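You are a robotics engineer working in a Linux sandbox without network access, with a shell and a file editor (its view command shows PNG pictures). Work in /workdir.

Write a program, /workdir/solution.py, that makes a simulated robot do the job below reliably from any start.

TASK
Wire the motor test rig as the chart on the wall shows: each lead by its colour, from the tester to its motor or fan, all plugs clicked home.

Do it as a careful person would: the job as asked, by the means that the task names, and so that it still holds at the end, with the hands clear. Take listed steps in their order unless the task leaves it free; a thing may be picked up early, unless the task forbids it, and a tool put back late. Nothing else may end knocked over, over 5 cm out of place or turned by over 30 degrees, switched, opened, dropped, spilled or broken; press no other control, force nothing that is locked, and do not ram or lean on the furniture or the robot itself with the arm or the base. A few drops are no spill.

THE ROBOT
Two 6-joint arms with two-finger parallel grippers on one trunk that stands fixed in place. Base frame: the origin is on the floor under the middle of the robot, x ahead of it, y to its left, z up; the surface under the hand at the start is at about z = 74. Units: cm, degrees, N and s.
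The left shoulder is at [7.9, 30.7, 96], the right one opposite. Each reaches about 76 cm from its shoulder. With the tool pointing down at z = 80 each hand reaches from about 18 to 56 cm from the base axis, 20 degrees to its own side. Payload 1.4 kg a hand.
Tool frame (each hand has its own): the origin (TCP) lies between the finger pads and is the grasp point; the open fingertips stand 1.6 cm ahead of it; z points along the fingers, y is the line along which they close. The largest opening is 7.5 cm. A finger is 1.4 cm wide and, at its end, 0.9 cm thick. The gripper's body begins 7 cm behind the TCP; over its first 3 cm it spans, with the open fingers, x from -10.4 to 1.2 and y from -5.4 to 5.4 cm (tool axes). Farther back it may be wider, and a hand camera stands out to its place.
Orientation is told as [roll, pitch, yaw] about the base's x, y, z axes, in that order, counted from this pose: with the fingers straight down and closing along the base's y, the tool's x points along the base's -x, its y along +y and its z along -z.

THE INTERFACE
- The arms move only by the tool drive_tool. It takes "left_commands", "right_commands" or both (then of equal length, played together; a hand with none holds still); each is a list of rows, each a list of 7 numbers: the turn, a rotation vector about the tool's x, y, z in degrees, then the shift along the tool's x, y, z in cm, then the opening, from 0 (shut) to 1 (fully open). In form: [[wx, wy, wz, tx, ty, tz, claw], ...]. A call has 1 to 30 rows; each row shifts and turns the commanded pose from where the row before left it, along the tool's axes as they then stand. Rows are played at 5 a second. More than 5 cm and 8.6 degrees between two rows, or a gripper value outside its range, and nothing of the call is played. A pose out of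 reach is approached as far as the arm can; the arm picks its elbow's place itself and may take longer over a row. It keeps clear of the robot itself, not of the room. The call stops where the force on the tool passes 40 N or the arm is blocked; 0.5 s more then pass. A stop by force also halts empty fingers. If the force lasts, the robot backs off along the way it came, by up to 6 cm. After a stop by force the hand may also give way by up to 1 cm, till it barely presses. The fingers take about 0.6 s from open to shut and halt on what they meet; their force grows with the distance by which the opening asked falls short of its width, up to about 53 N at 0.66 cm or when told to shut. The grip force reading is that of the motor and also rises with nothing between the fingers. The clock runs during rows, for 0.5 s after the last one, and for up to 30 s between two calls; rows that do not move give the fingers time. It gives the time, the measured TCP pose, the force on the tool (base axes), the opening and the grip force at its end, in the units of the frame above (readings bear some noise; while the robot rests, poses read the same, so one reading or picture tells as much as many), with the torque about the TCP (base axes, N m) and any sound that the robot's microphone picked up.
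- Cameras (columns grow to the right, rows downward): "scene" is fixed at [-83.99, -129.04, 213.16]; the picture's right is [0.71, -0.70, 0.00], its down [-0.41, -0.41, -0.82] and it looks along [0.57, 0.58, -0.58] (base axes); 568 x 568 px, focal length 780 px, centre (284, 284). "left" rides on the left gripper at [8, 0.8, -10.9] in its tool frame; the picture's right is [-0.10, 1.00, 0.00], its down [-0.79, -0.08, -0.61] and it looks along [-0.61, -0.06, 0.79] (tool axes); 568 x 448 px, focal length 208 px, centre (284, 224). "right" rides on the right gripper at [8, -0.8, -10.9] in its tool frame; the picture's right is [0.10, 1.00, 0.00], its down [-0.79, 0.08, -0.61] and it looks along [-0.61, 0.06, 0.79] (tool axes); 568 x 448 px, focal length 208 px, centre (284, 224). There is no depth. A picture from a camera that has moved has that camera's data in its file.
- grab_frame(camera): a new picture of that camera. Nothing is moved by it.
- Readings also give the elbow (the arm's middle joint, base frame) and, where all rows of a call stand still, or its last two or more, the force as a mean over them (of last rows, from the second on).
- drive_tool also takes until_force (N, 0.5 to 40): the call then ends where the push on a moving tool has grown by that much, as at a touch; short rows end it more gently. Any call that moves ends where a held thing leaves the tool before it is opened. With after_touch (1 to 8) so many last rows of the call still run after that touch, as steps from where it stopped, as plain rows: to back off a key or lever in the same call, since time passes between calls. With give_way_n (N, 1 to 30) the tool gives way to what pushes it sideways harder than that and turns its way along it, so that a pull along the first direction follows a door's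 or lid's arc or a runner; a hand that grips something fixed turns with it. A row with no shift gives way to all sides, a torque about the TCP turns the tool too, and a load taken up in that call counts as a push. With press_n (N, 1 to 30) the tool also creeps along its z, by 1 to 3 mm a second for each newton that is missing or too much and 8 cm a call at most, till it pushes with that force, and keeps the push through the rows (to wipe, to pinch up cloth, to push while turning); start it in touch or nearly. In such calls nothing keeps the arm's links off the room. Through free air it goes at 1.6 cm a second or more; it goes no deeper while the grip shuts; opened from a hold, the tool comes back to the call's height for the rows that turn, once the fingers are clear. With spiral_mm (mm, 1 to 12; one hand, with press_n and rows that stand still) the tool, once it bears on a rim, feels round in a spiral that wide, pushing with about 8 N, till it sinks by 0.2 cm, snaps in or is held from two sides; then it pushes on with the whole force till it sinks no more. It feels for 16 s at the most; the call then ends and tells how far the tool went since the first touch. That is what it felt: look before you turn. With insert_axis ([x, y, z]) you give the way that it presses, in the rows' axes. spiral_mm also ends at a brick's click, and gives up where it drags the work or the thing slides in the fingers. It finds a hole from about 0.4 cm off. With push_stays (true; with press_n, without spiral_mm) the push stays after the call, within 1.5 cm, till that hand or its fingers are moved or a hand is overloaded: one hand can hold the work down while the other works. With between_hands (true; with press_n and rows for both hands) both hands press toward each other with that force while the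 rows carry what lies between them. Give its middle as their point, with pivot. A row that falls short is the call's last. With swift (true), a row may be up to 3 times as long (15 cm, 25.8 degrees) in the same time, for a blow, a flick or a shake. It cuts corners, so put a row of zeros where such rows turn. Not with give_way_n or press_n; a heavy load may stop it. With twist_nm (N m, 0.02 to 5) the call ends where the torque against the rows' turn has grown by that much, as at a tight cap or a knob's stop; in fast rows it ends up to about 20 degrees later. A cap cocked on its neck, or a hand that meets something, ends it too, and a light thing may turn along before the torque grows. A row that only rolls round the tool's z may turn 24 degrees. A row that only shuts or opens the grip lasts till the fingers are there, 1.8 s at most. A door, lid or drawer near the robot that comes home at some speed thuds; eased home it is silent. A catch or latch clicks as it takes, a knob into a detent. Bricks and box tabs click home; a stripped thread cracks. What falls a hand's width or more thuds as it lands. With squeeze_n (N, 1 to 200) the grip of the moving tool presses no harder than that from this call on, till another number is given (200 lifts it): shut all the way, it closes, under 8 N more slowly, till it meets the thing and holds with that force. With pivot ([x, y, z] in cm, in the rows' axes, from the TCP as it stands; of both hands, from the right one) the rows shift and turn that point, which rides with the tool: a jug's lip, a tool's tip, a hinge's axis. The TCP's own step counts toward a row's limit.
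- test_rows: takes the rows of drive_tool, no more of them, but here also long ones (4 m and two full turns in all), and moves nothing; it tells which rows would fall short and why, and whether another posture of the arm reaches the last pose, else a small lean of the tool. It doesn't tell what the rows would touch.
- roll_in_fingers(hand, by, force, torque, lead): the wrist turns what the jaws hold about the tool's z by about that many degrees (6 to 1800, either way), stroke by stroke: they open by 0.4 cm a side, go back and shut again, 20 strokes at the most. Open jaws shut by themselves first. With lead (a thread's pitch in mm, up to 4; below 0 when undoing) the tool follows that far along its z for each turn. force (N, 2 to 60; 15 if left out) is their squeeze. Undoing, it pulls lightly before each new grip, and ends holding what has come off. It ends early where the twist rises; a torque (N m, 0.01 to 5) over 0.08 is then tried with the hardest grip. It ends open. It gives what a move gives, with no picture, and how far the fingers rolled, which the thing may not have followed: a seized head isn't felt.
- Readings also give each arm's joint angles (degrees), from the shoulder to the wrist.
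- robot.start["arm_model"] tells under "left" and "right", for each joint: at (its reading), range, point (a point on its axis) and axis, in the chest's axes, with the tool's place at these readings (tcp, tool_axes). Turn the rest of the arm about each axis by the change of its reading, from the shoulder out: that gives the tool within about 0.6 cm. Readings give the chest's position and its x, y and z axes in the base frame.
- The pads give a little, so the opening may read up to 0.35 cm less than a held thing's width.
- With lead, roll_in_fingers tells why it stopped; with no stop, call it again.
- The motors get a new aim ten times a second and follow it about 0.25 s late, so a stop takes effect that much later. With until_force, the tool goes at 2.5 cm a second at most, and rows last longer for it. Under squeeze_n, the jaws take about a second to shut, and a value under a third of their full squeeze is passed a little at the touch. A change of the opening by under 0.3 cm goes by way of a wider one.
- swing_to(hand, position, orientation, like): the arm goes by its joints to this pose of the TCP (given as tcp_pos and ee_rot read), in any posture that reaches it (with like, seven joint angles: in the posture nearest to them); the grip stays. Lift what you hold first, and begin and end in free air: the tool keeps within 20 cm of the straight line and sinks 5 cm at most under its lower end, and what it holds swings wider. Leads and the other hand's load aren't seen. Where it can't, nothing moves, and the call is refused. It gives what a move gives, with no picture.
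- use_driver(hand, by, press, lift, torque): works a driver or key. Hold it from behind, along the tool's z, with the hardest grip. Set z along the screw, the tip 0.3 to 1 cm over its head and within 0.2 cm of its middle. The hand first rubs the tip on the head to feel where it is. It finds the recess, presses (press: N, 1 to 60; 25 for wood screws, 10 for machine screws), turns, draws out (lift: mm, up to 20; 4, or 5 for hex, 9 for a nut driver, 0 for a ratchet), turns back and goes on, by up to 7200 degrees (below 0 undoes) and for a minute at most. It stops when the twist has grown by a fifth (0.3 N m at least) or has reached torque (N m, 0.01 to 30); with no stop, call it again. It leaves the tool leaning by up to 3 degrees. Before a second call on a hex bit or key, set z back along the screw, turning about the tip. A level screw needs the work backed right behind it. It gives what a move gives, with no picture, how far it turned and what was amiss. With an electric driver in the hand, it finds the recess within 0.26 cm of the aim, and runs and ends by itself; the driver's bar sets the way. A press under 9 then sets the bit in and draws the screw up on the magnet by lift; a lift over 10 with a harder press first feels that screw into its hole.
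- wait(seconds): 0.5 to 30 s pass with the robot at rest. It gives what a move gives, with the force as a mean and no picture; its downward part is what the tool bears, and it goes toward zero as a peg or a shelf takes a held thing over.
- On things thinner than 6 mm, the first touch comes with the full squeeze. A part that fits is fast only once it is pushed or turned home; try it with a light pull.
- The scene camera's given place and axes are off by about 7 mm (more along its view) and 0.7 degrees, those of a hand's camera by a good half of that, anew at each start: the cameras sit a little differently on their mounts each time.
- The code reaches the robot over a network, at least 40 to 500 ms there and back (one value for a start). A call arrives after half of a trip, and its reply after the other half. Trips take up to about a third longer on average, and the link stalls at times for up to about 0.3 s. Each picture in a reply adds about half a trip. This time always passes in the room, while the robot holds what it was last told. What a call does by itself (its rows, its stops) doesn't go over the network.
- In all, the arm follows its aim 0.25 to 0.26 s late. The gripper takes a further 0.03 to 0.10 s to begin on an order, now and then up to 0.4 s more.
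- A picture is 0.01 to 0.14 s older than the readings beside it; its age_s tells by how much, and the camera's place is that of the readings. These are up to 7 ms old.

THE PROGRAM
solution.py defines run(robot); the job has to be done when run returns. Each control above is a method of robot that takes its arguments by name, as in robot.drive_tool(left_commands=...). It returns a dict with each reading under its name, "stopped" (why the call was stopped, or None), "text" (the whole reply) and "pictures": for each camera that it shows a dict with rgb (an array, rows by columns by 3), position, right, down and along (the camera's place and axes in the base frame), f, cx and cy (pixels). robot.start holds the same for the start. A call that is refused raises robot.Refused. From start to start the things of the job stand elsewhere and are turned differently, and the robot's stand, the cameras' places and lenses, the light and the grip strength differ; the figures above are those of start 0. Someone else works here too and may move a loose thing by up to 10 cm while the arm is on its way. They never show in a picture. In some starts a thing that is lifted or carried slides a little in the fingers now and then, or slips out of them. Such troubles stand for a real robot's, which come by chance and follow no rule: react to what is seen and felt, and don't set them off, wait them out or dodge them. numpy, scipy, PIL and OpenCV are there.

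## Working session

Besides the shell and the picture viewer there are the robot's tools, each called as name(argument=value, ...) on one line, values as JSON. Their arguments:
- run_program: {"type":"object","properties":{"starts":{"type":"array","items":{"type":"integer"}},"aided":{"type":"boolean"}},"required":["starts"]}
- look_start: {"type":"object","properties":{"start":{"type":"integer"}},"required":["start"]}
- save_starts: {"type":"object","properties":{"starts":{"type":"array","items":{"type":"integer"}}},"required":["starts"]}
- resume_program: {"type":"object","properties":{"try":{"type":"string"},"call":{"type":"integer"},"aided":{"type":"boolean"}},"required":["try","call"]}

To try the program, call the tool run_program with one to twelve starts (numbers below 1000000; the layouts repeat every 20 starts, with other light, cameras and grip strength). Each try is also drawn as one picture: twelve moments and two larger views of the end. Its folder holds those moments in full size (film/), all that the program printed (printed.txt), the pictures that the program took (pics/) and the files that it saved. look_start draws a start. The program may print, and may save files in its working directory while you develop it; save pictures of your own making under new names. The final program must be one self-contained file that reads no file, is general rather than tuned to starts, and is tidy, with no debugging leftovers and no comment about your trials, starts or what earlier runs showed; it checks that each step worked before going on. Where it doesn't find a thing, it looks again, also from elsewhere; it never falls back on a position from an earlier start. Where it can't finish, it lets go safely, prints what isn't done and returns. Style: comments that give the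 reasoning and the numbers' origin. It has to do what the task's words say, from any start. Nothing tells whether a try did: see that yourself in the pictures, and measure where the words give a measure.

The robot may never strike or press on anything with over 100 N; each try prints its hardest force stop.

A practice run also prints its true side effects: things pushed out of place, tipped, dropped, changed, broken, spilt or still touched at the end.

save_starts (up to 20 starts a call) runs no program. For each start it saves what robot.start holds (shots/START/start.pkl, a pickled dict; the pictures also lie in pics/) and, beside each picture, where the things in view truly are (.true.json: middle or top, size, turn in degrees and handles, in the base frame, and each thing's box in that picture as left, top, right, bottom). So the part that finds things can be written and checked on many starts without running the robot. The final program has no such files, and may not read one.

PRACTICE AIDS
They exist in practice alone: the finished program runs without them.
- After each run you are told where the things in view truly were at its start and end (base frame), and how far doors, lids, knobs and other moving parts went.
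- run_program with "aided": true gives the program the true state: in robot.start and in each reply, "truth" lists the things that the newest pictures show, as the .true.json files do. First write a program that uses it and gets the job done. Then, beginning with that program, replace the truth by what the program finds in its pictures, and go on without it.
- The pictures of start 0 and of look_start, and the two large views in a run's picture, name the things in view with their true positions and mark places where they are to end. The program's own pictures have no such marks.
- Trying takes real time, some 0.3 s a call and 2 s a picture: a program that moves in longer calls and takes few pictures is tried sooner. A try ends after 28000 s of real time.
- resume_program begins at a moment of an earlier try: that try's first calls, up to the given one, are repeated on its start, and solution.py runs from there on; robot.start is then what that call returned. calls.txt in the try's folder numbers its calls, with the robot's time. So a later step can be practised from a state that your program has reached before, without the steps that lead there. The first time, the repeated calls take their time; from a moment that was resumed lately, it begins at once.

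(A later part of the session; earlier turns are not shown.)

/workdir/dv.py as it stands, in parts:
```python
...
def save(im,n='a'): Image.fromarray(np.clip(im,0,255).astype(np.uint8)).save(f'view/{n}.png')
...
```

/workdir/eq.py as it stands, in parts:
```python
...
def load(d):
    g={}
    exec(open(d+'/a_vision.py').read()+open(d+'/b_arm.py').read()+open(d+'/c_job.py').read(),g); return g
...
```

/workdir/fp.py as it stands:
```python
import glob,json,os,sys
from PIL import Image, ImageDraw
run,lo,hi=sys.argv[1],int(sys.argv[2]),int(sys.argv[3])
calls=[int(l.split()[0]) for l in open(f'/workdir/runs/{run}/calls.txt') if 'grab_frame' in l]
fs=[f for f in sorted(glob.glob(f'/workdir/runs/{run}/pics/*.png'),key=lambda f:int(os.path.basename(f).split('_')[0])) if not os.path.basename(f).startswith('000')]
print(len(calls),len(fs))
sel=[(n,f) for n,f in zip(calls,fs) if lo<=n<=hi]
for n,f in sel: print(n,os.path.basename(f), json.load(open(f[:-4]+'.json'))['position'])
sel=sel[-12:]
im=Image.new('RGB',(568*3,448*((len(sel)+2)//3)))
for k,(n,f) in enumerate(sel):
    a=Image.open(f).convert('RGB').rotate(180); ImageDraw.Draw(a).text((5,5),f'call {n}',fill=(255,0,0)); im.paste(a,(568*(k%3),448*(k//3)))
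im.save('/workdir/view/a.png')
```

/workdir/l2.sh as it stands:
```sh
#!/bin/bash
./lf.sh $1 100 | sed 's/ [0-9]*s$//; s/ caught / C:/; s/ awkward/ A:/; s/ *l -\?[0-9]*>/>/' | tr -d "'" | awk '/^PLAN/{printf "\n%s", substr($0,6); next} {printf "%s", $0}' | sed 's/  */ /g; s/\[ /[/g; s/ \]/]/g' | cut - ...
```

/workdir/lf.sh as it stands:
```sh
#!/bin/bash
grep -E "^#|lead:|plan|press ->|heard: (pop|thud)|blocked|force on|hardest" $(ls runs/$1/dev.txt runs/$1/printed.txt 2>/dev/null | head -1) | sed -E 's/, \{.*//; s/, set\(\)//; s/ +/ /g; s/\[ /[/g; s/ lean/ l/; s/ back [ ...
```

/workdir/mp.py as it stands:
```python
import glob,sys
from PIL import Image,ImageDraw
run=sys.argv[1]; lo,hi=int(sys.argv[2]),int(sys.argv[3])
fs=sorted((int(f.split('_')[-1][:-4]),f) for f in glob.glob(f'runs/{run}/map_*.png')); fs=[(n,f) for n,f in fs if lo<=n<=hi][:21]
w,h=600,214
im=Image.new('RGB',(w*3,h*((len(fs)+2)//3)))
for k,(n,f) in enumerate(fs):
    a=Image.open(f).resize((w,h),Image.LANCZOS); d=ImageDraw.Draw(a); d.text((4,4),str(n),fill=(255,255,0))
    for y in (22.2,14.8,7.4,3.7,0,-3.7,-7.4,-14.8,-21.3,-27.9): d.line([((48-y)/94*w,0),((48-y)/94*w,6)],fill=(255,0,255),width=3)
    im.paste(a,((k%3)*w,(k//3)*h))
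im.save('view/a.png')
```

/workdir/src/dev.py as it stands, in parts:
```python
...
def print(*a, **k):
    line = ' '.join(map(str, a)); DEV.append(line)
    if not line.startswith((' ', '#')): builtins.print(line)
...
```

View /workdir/view/a.png

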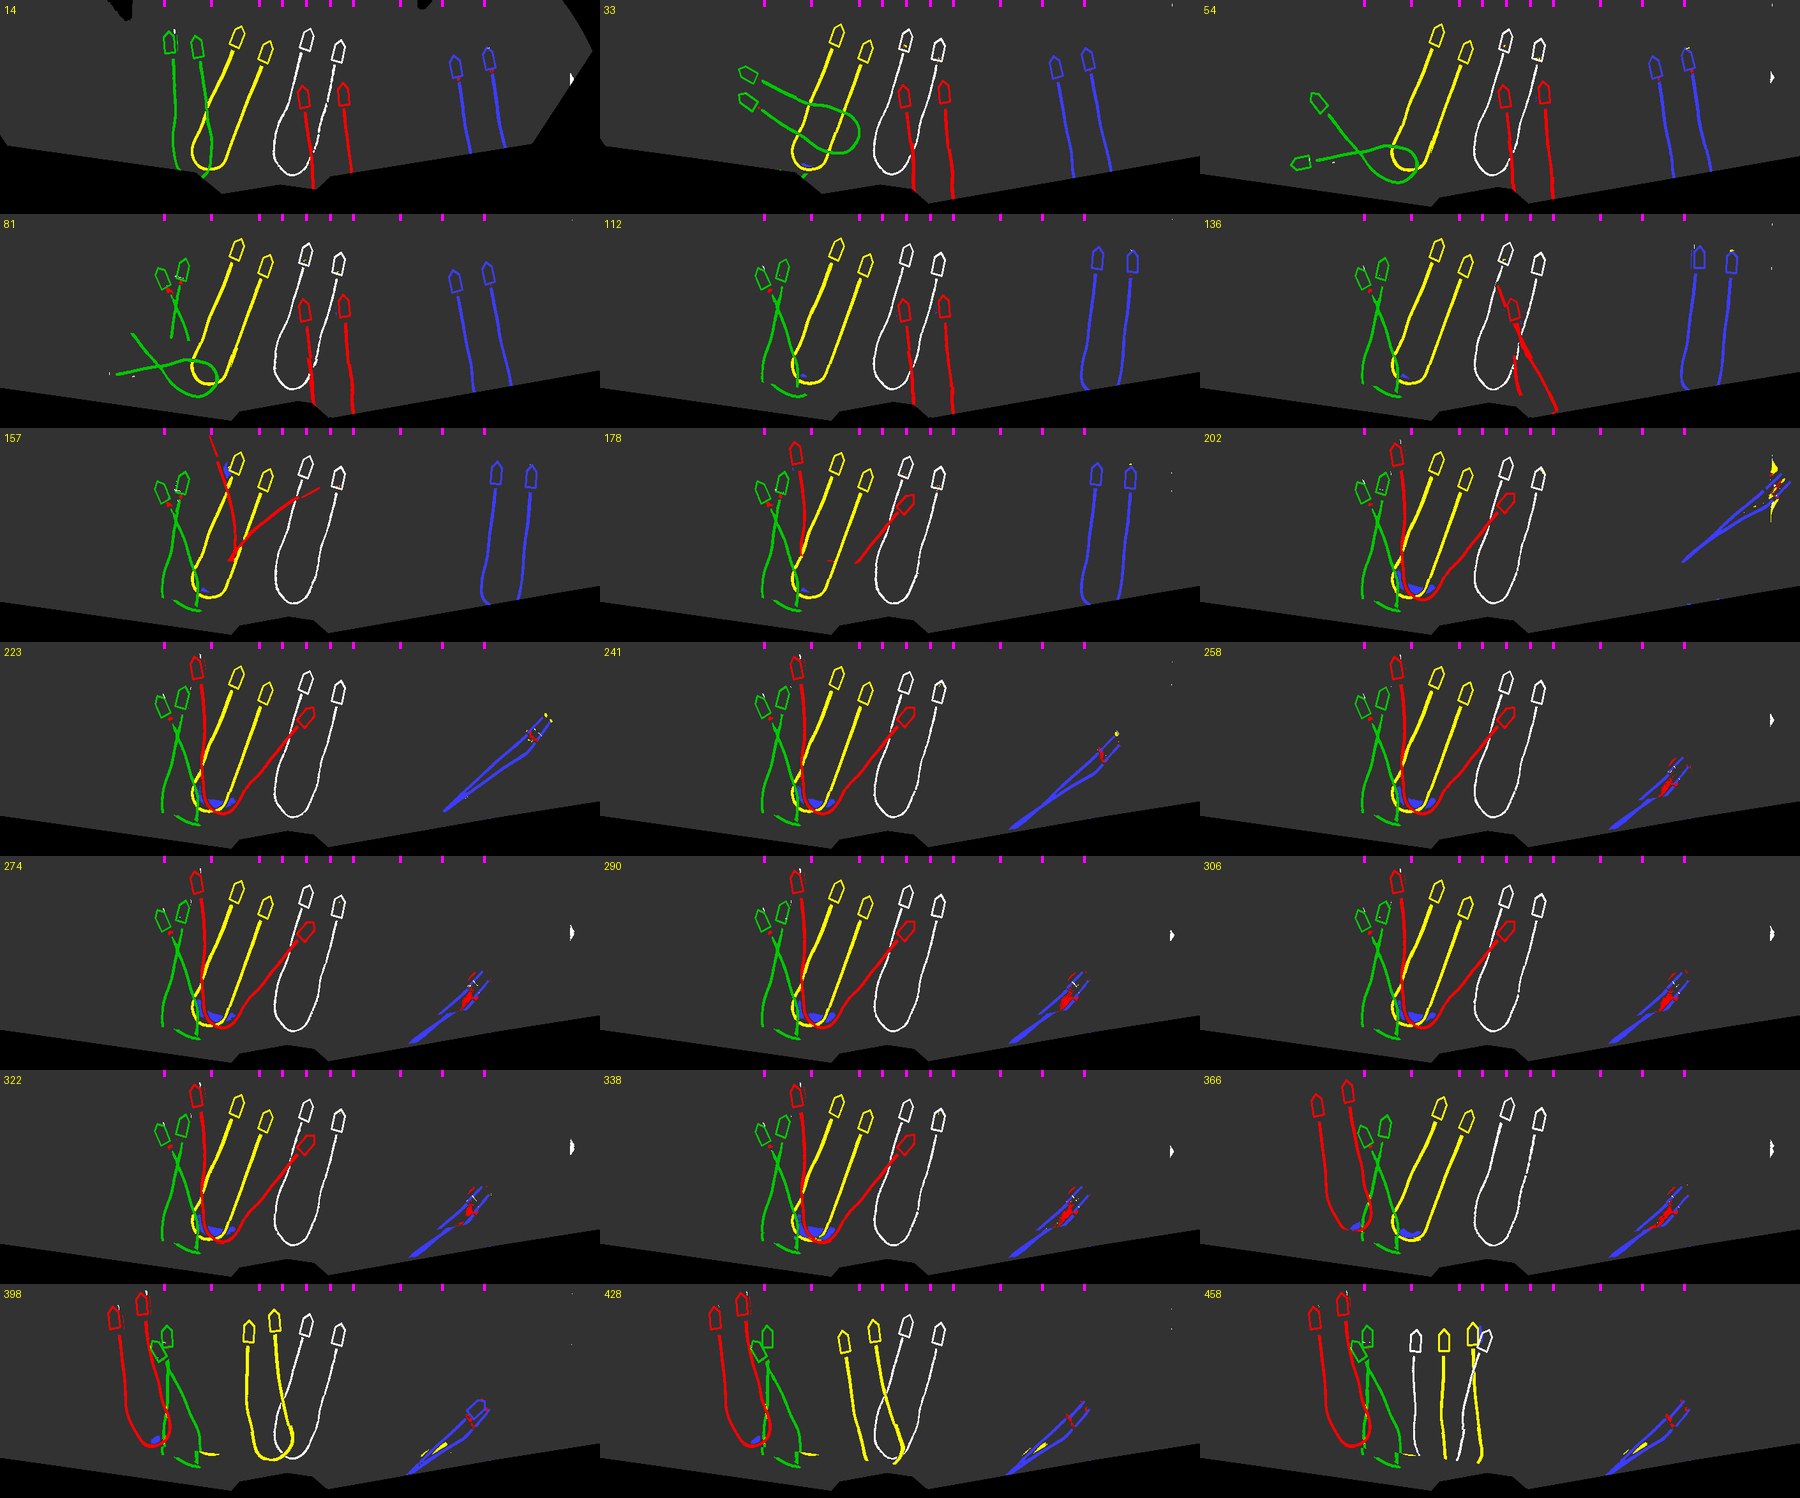

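```bash
cd /workdir && python3 - <<'E'
import pickle,re
for run in ('031_start426','030_start403'):
    L=pickle.load(open(f'runs/{run}/log.pkl','rb')); by={e['n']:e for e in L}
    for l in open(f'runs/{run}/dev.txt'):
        m=re.match(r'#(\d+) t\d+ tug <(\w+) (\w+)',l)
        if m:
            n=int(m[1]); print(run,n,m[3],[by[k]['r'].get(m[2]+'_width') for k in range(n+4,n+8)])
E
python3 fp.py 031_start426 196 263 | tail -3; python3 - <<'E'
from PIL import Image
im=Image.open('/workdir/view/a.png'); im.resize((im.width*3//4,im.height*3//4),Image.LANCZOS).save('/workdir/view/a.png')
E
```

```text
031_start426 203 blue [2.14, 0.19, 0.18, 3.17]
031_start426 224 blue [2.14, 0.18, 0.17, 3.17]
031_start426 243 blue [2.21, 0.15, 0.15, 3.18]
031_start426 581 blue [2.17, 0.01, 3.17, 3.17]
031_start426 677 green [2.17, 0.22, 0.2, 3.21]
030_start403 59 white [2.22, 0.19, 0.19, 3.22]
030_start403 139 green [2.24, 0.25, 0.25, 3.22]
030_start403 157 green [2.16, 0.24, 0.24, 3.21]
030_start403 520 yellow [2.2, 0.29, 0.29, 3.15]
030_start403 862 yellow [2.24, 0.23, 0.23, 3.21]
030_start403 1145 green [2.23, 2.23, None, 2.23]
255 292_right.png [23.08, -16.74, 101.35]
258 295_left.png [23.32, 16.8, 101.5]
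262 299_right.png [22.2, -25.3, 96.5]
```

View /workdir/view/a.png

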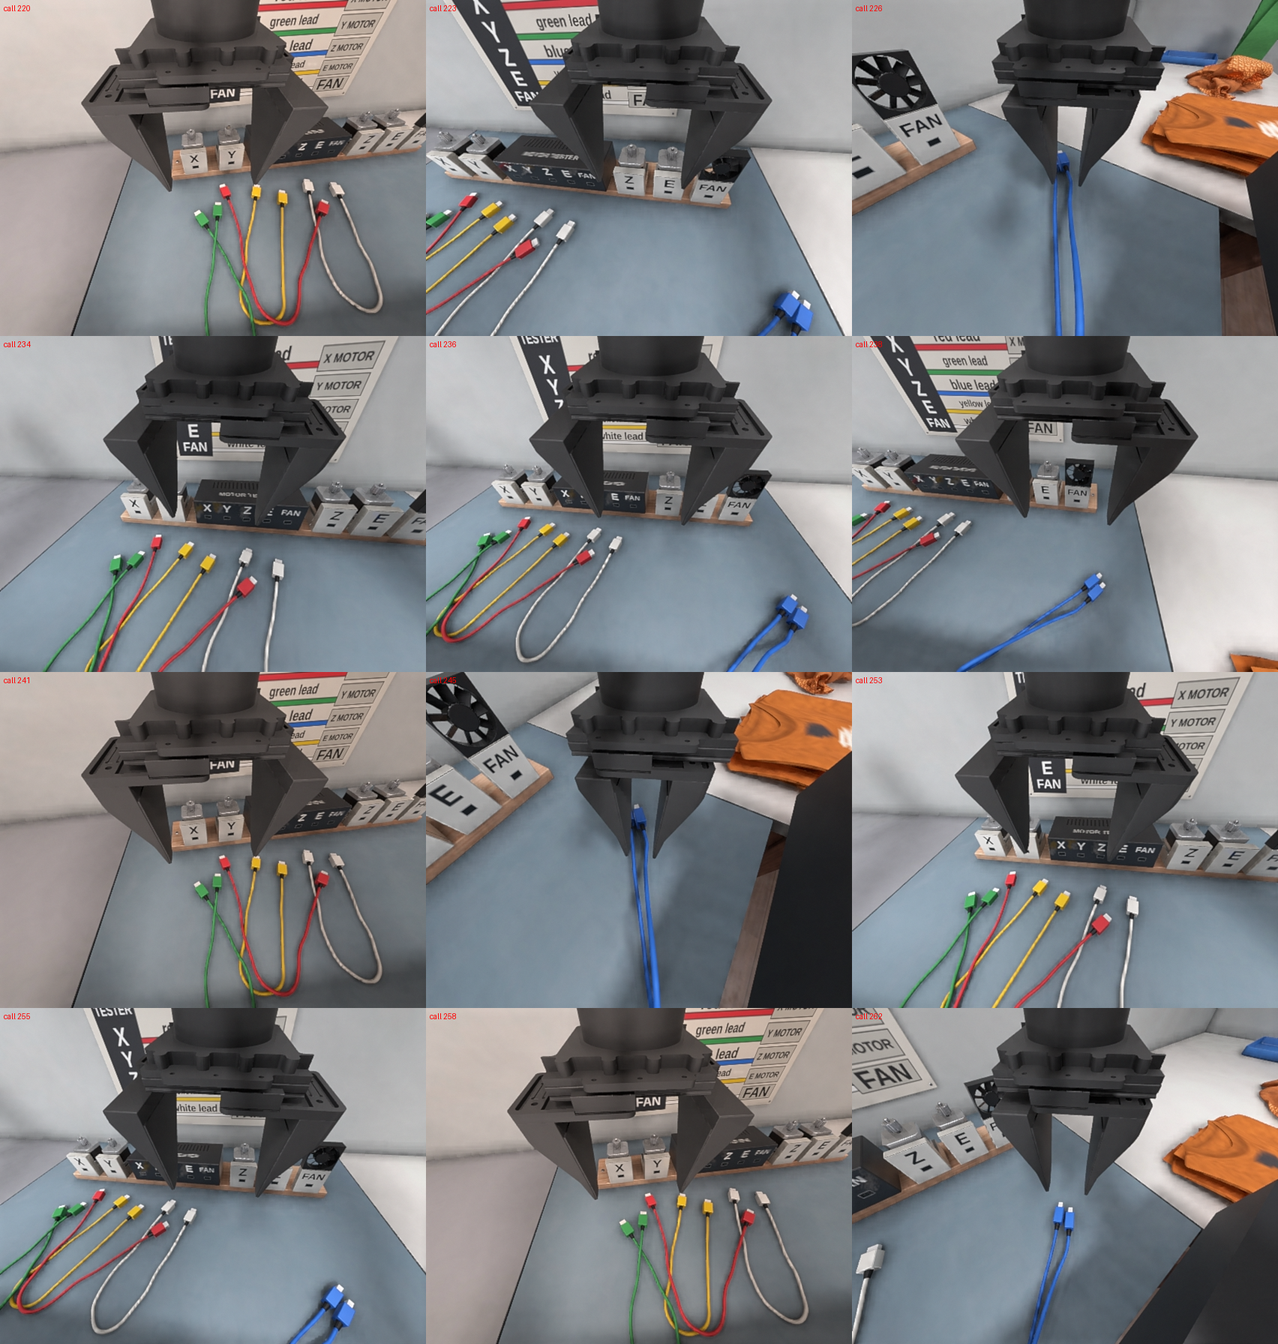

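```bash
cd /workdir && ./l2.sh 031_start417 150 | grep -n "" | sed -n '2,62p' | sed 's/the commanded pose.*one}/}/; s/stopped in row . (right hand): the force on the tool/FORCE/; s/ C:[a-z_ ]*A:/ /; s/ C:awkward//; s/^[0-9]*://'; python3 mp.py 031_start417 190 900
```

```text
(green, 23) g #17 hoist <left green [-13 22 -4] [1 0 -4]> 23
(red, 37)  #47 hoist <left red [-5 -10 -3] [-3 -4 19]> 37
(blue, -36)  #76 hoist <right blue [-5 -25 -3] [-3 -2 17]> -36
(white, None)  #105 plug_in <right white [-5 -2 -2] [-0 0 7]> (tester, FAN) OK
(white, None)  #136 plug_in <right white [-5 3 -2] [-2 -3 21]> (load, FAN) OK
(blue, None)  #169 plug_in <right blue [-4 -32 -3] [2 -2 -14]> (load, Z) { #180 heard: thud} !! DROPPED on purpose
(blue, None)  #194 shift <right blue [-8 -38 -3] [4 -2 -48]> -38
(blue, -36)  b #221 hoist <right blue [-4 -39 -3] [0 -2 -27]> -36
(blue, None)  #250 shift <right blue [-8 -33 -3] [-2 0 17]> -25
(blue, None)  #275 shift <right blue [-3 -38 -3] [-2 -0 -0]> -30
(blue, None)  #298 plug_in <right blue [-5 -19 -3] [0 -1 0]> (load, Z) OK
(blue, None)  #328 shift <right blue [-9 -33 -3] [-0 -1 -34]> -24 !! DROPPED on purpose
(blue, None)  #353 unplug <right blue [-1 -14 0] [0 0 0]> (load, Z) { #365 heard: pop} { #368 heard: thud} !! DROPPED on purpose
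(blue, -36)  b #380 hoist <right blue [-4 -14 -3] [-2 1 24]> -36
(green, 23)  #409 hoist <left green [-8 26 -3] [0 -1 38]> 23
(yellow, None) #436 plug_in <left yellow [-5 9 -3] [-2 -3 18]> (tester, E) OK
(yellow, None) #466 plug_in <right yellow [-7 12 -3] [-2 -2 43]> (load, E) { #477 heard: thud} !! DROPPED on purpose
(yellow, None) b #491 shift <right yellow [-7 -16 -3] [3 5 -67]> -21
(yellow, None) #512 shift <right yellow [-10 -21 -3] [3 6 -77]> -21
(yellow, None) #532 unplug <left yellow [-1 -3 0] [0 0 0]> (tester, E) { #544 heard: pop}
(yellow, 1) y #561 hoist <left yellow [-4 -2 -3] [-4 -1 24]> 1
(yellow, 2) y #587 hoist <right yellow [-4 4 -3] [-4 -1 2]> 2
(yellow, None) #617 plug_in <left yellow [-7 0 -3] [6 0 -48]> (tester, E) OK
(yellow, None) b #648 plug_in <right yellow [-5 3 -3] [-2 2 59]> (load, E) OK
(green, None) #683 shift <left green [-10 19 -3] [3 -2 -40]> 14
(green, None) #706 plug_in <left green [-2 25 -3] [3 -3 -15]> (load, Y) OK
(green, None) #738 plug_in <left green [-5 10 -3] [0 -2 0]> (tester, Y) no OK
(red, None) #782 plug_in <left red [-4 37 -3] [4 -2 -0]> (load, X) OK
(red, None) #810 plug_in <left red [-3 38 -3] [0 -1 27]> (tester, X) OK
(blue, None) #837 plug_in <right blue [-6 -29 -3] [-0 -1 34]> (load, Z) OK
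(blue, None) #869 tug <right blue [-9 -10 -3] [0 0 -44]> [-3 3 0]
(blue, None) #881 plug_in <left blue [-6 -17 -3] [-0 1 -79]> (tester, Z) !! the plug isnt as it was
(blue, None) #888 plug_in <left blue [-6 -17 -3] [-0 2 -79]> (tester, Z) !! the plug isnt as it was
(blue, None) #894 unplug <right blue [-1 -14 0] [0 0 0]> (load, Z) { #906 heard: pop}
(blue, -36) b #915 hoist <right blue [-4 -13 -3] [1 5 5]> -36
(blue, None) #937 shift <right blue [-6 -34 -3] [2 -1 -19]> -34 { #942 FORCE changed by as mu
(blue, None) #947 tug <right blue [-12 -34 -3] [0 0 10]> [-2 -0 -0]
(blue, None) #958 shift <right blue [-6 -35 -3] [1 -0 -17]> -35 { #963 FORCE changed by as mu
(blue, None) b #968 shift <right blue [-7 -33 -3] [0 3 14]> -25 { #973 FORCE changed by as mu
(blue, None) b #978 shift <right blue [-6 -35 -3] [1 0 -17]> -35
(blue, None) b #997 plug_in <right blue [-7 -31 -3] [-1 3 53]> (load, Z) OK
(blue, None) #1021 shift <right blue [-5 -30 -2] [93 -0 -56]> -22 { #1026 FORCE changed by as
(blue, None) #1031 shift <right blue [-5 -30 -2] [92 -0 -56] l -18 turn 180> -22 { #1036 heard: pop} #1052 inspect
(white, None) #1083 unplug <right white [-1 -7 0] [0 0 0]> (tester, FAN) { #1095 heard: pop}
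(white, -36) w #1104 shift <right white [-3 -25 -2] [0 -2 -21]> -27 { #1109 FORCE changed by 
(white, -36) w #1114 tug <right white [-7 -10 -3] [0 0 42]> [-3 -3 -0] { #1118 FORCE changed 
(white, -23) w #1126 hoist <right white [-5 -11 -3] [1 -1 23]> -23
(white, -23) w #1149 tug <right white [-14 -13 -3] [0 0 86]> [0 6 0] { #1153 FORCE changed by
(white, -36) w #1161 hoist <right white [-13 -17 -2] [-3 1 -74]> -36
(white, -37) w #1189 hoist <right white [-3 -39 -2] [88 -1 59]> -37
(white, -36) w #1210 hoist <right white [-7 -27 -2] [-1 -1 54]> -36
(blue, None) #1231 shift <right blue [-11 -28 -2] [92 1 -72]> -20
(blue, None) #1248 unplug <right blue [-1 -14 0] [0 0 0]> (load, Z) { #1260 heard: pop}
(white, -37) bw #1271 hoist <right white [-11 -39 -3] [-1 -2 -27]> -37
(white, -36) bw #1297 hoist <right white [-4 -40 -3] [-2 -3 7]> -36
(white, -36) bw #1320 hoist <right white [-3 -39 -3] [-3 -2 16]> -36
(white, -36) bw #1343 hoist <right white [-15 -25 -3] [-0 5 107]> -36 !! the fingers didnt close on the plug alone
(white, -36) bw #1357 hoist <right white [-3 -39 -3] [-2 -2 16]> -36
(blue, None) bw #1380 plug_in <right blue [-7 -25 -3] [0 1 -38]> (load, Z) no OK
(blue, None) w #1419 tug <right blue [-9 -14 -3] [0 0 40]> [-2 -1 -0]
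(blue, None) w #1432 tug <right blue [-17 -19 -3] [0 0 -87]> [0 -6 -0]
```

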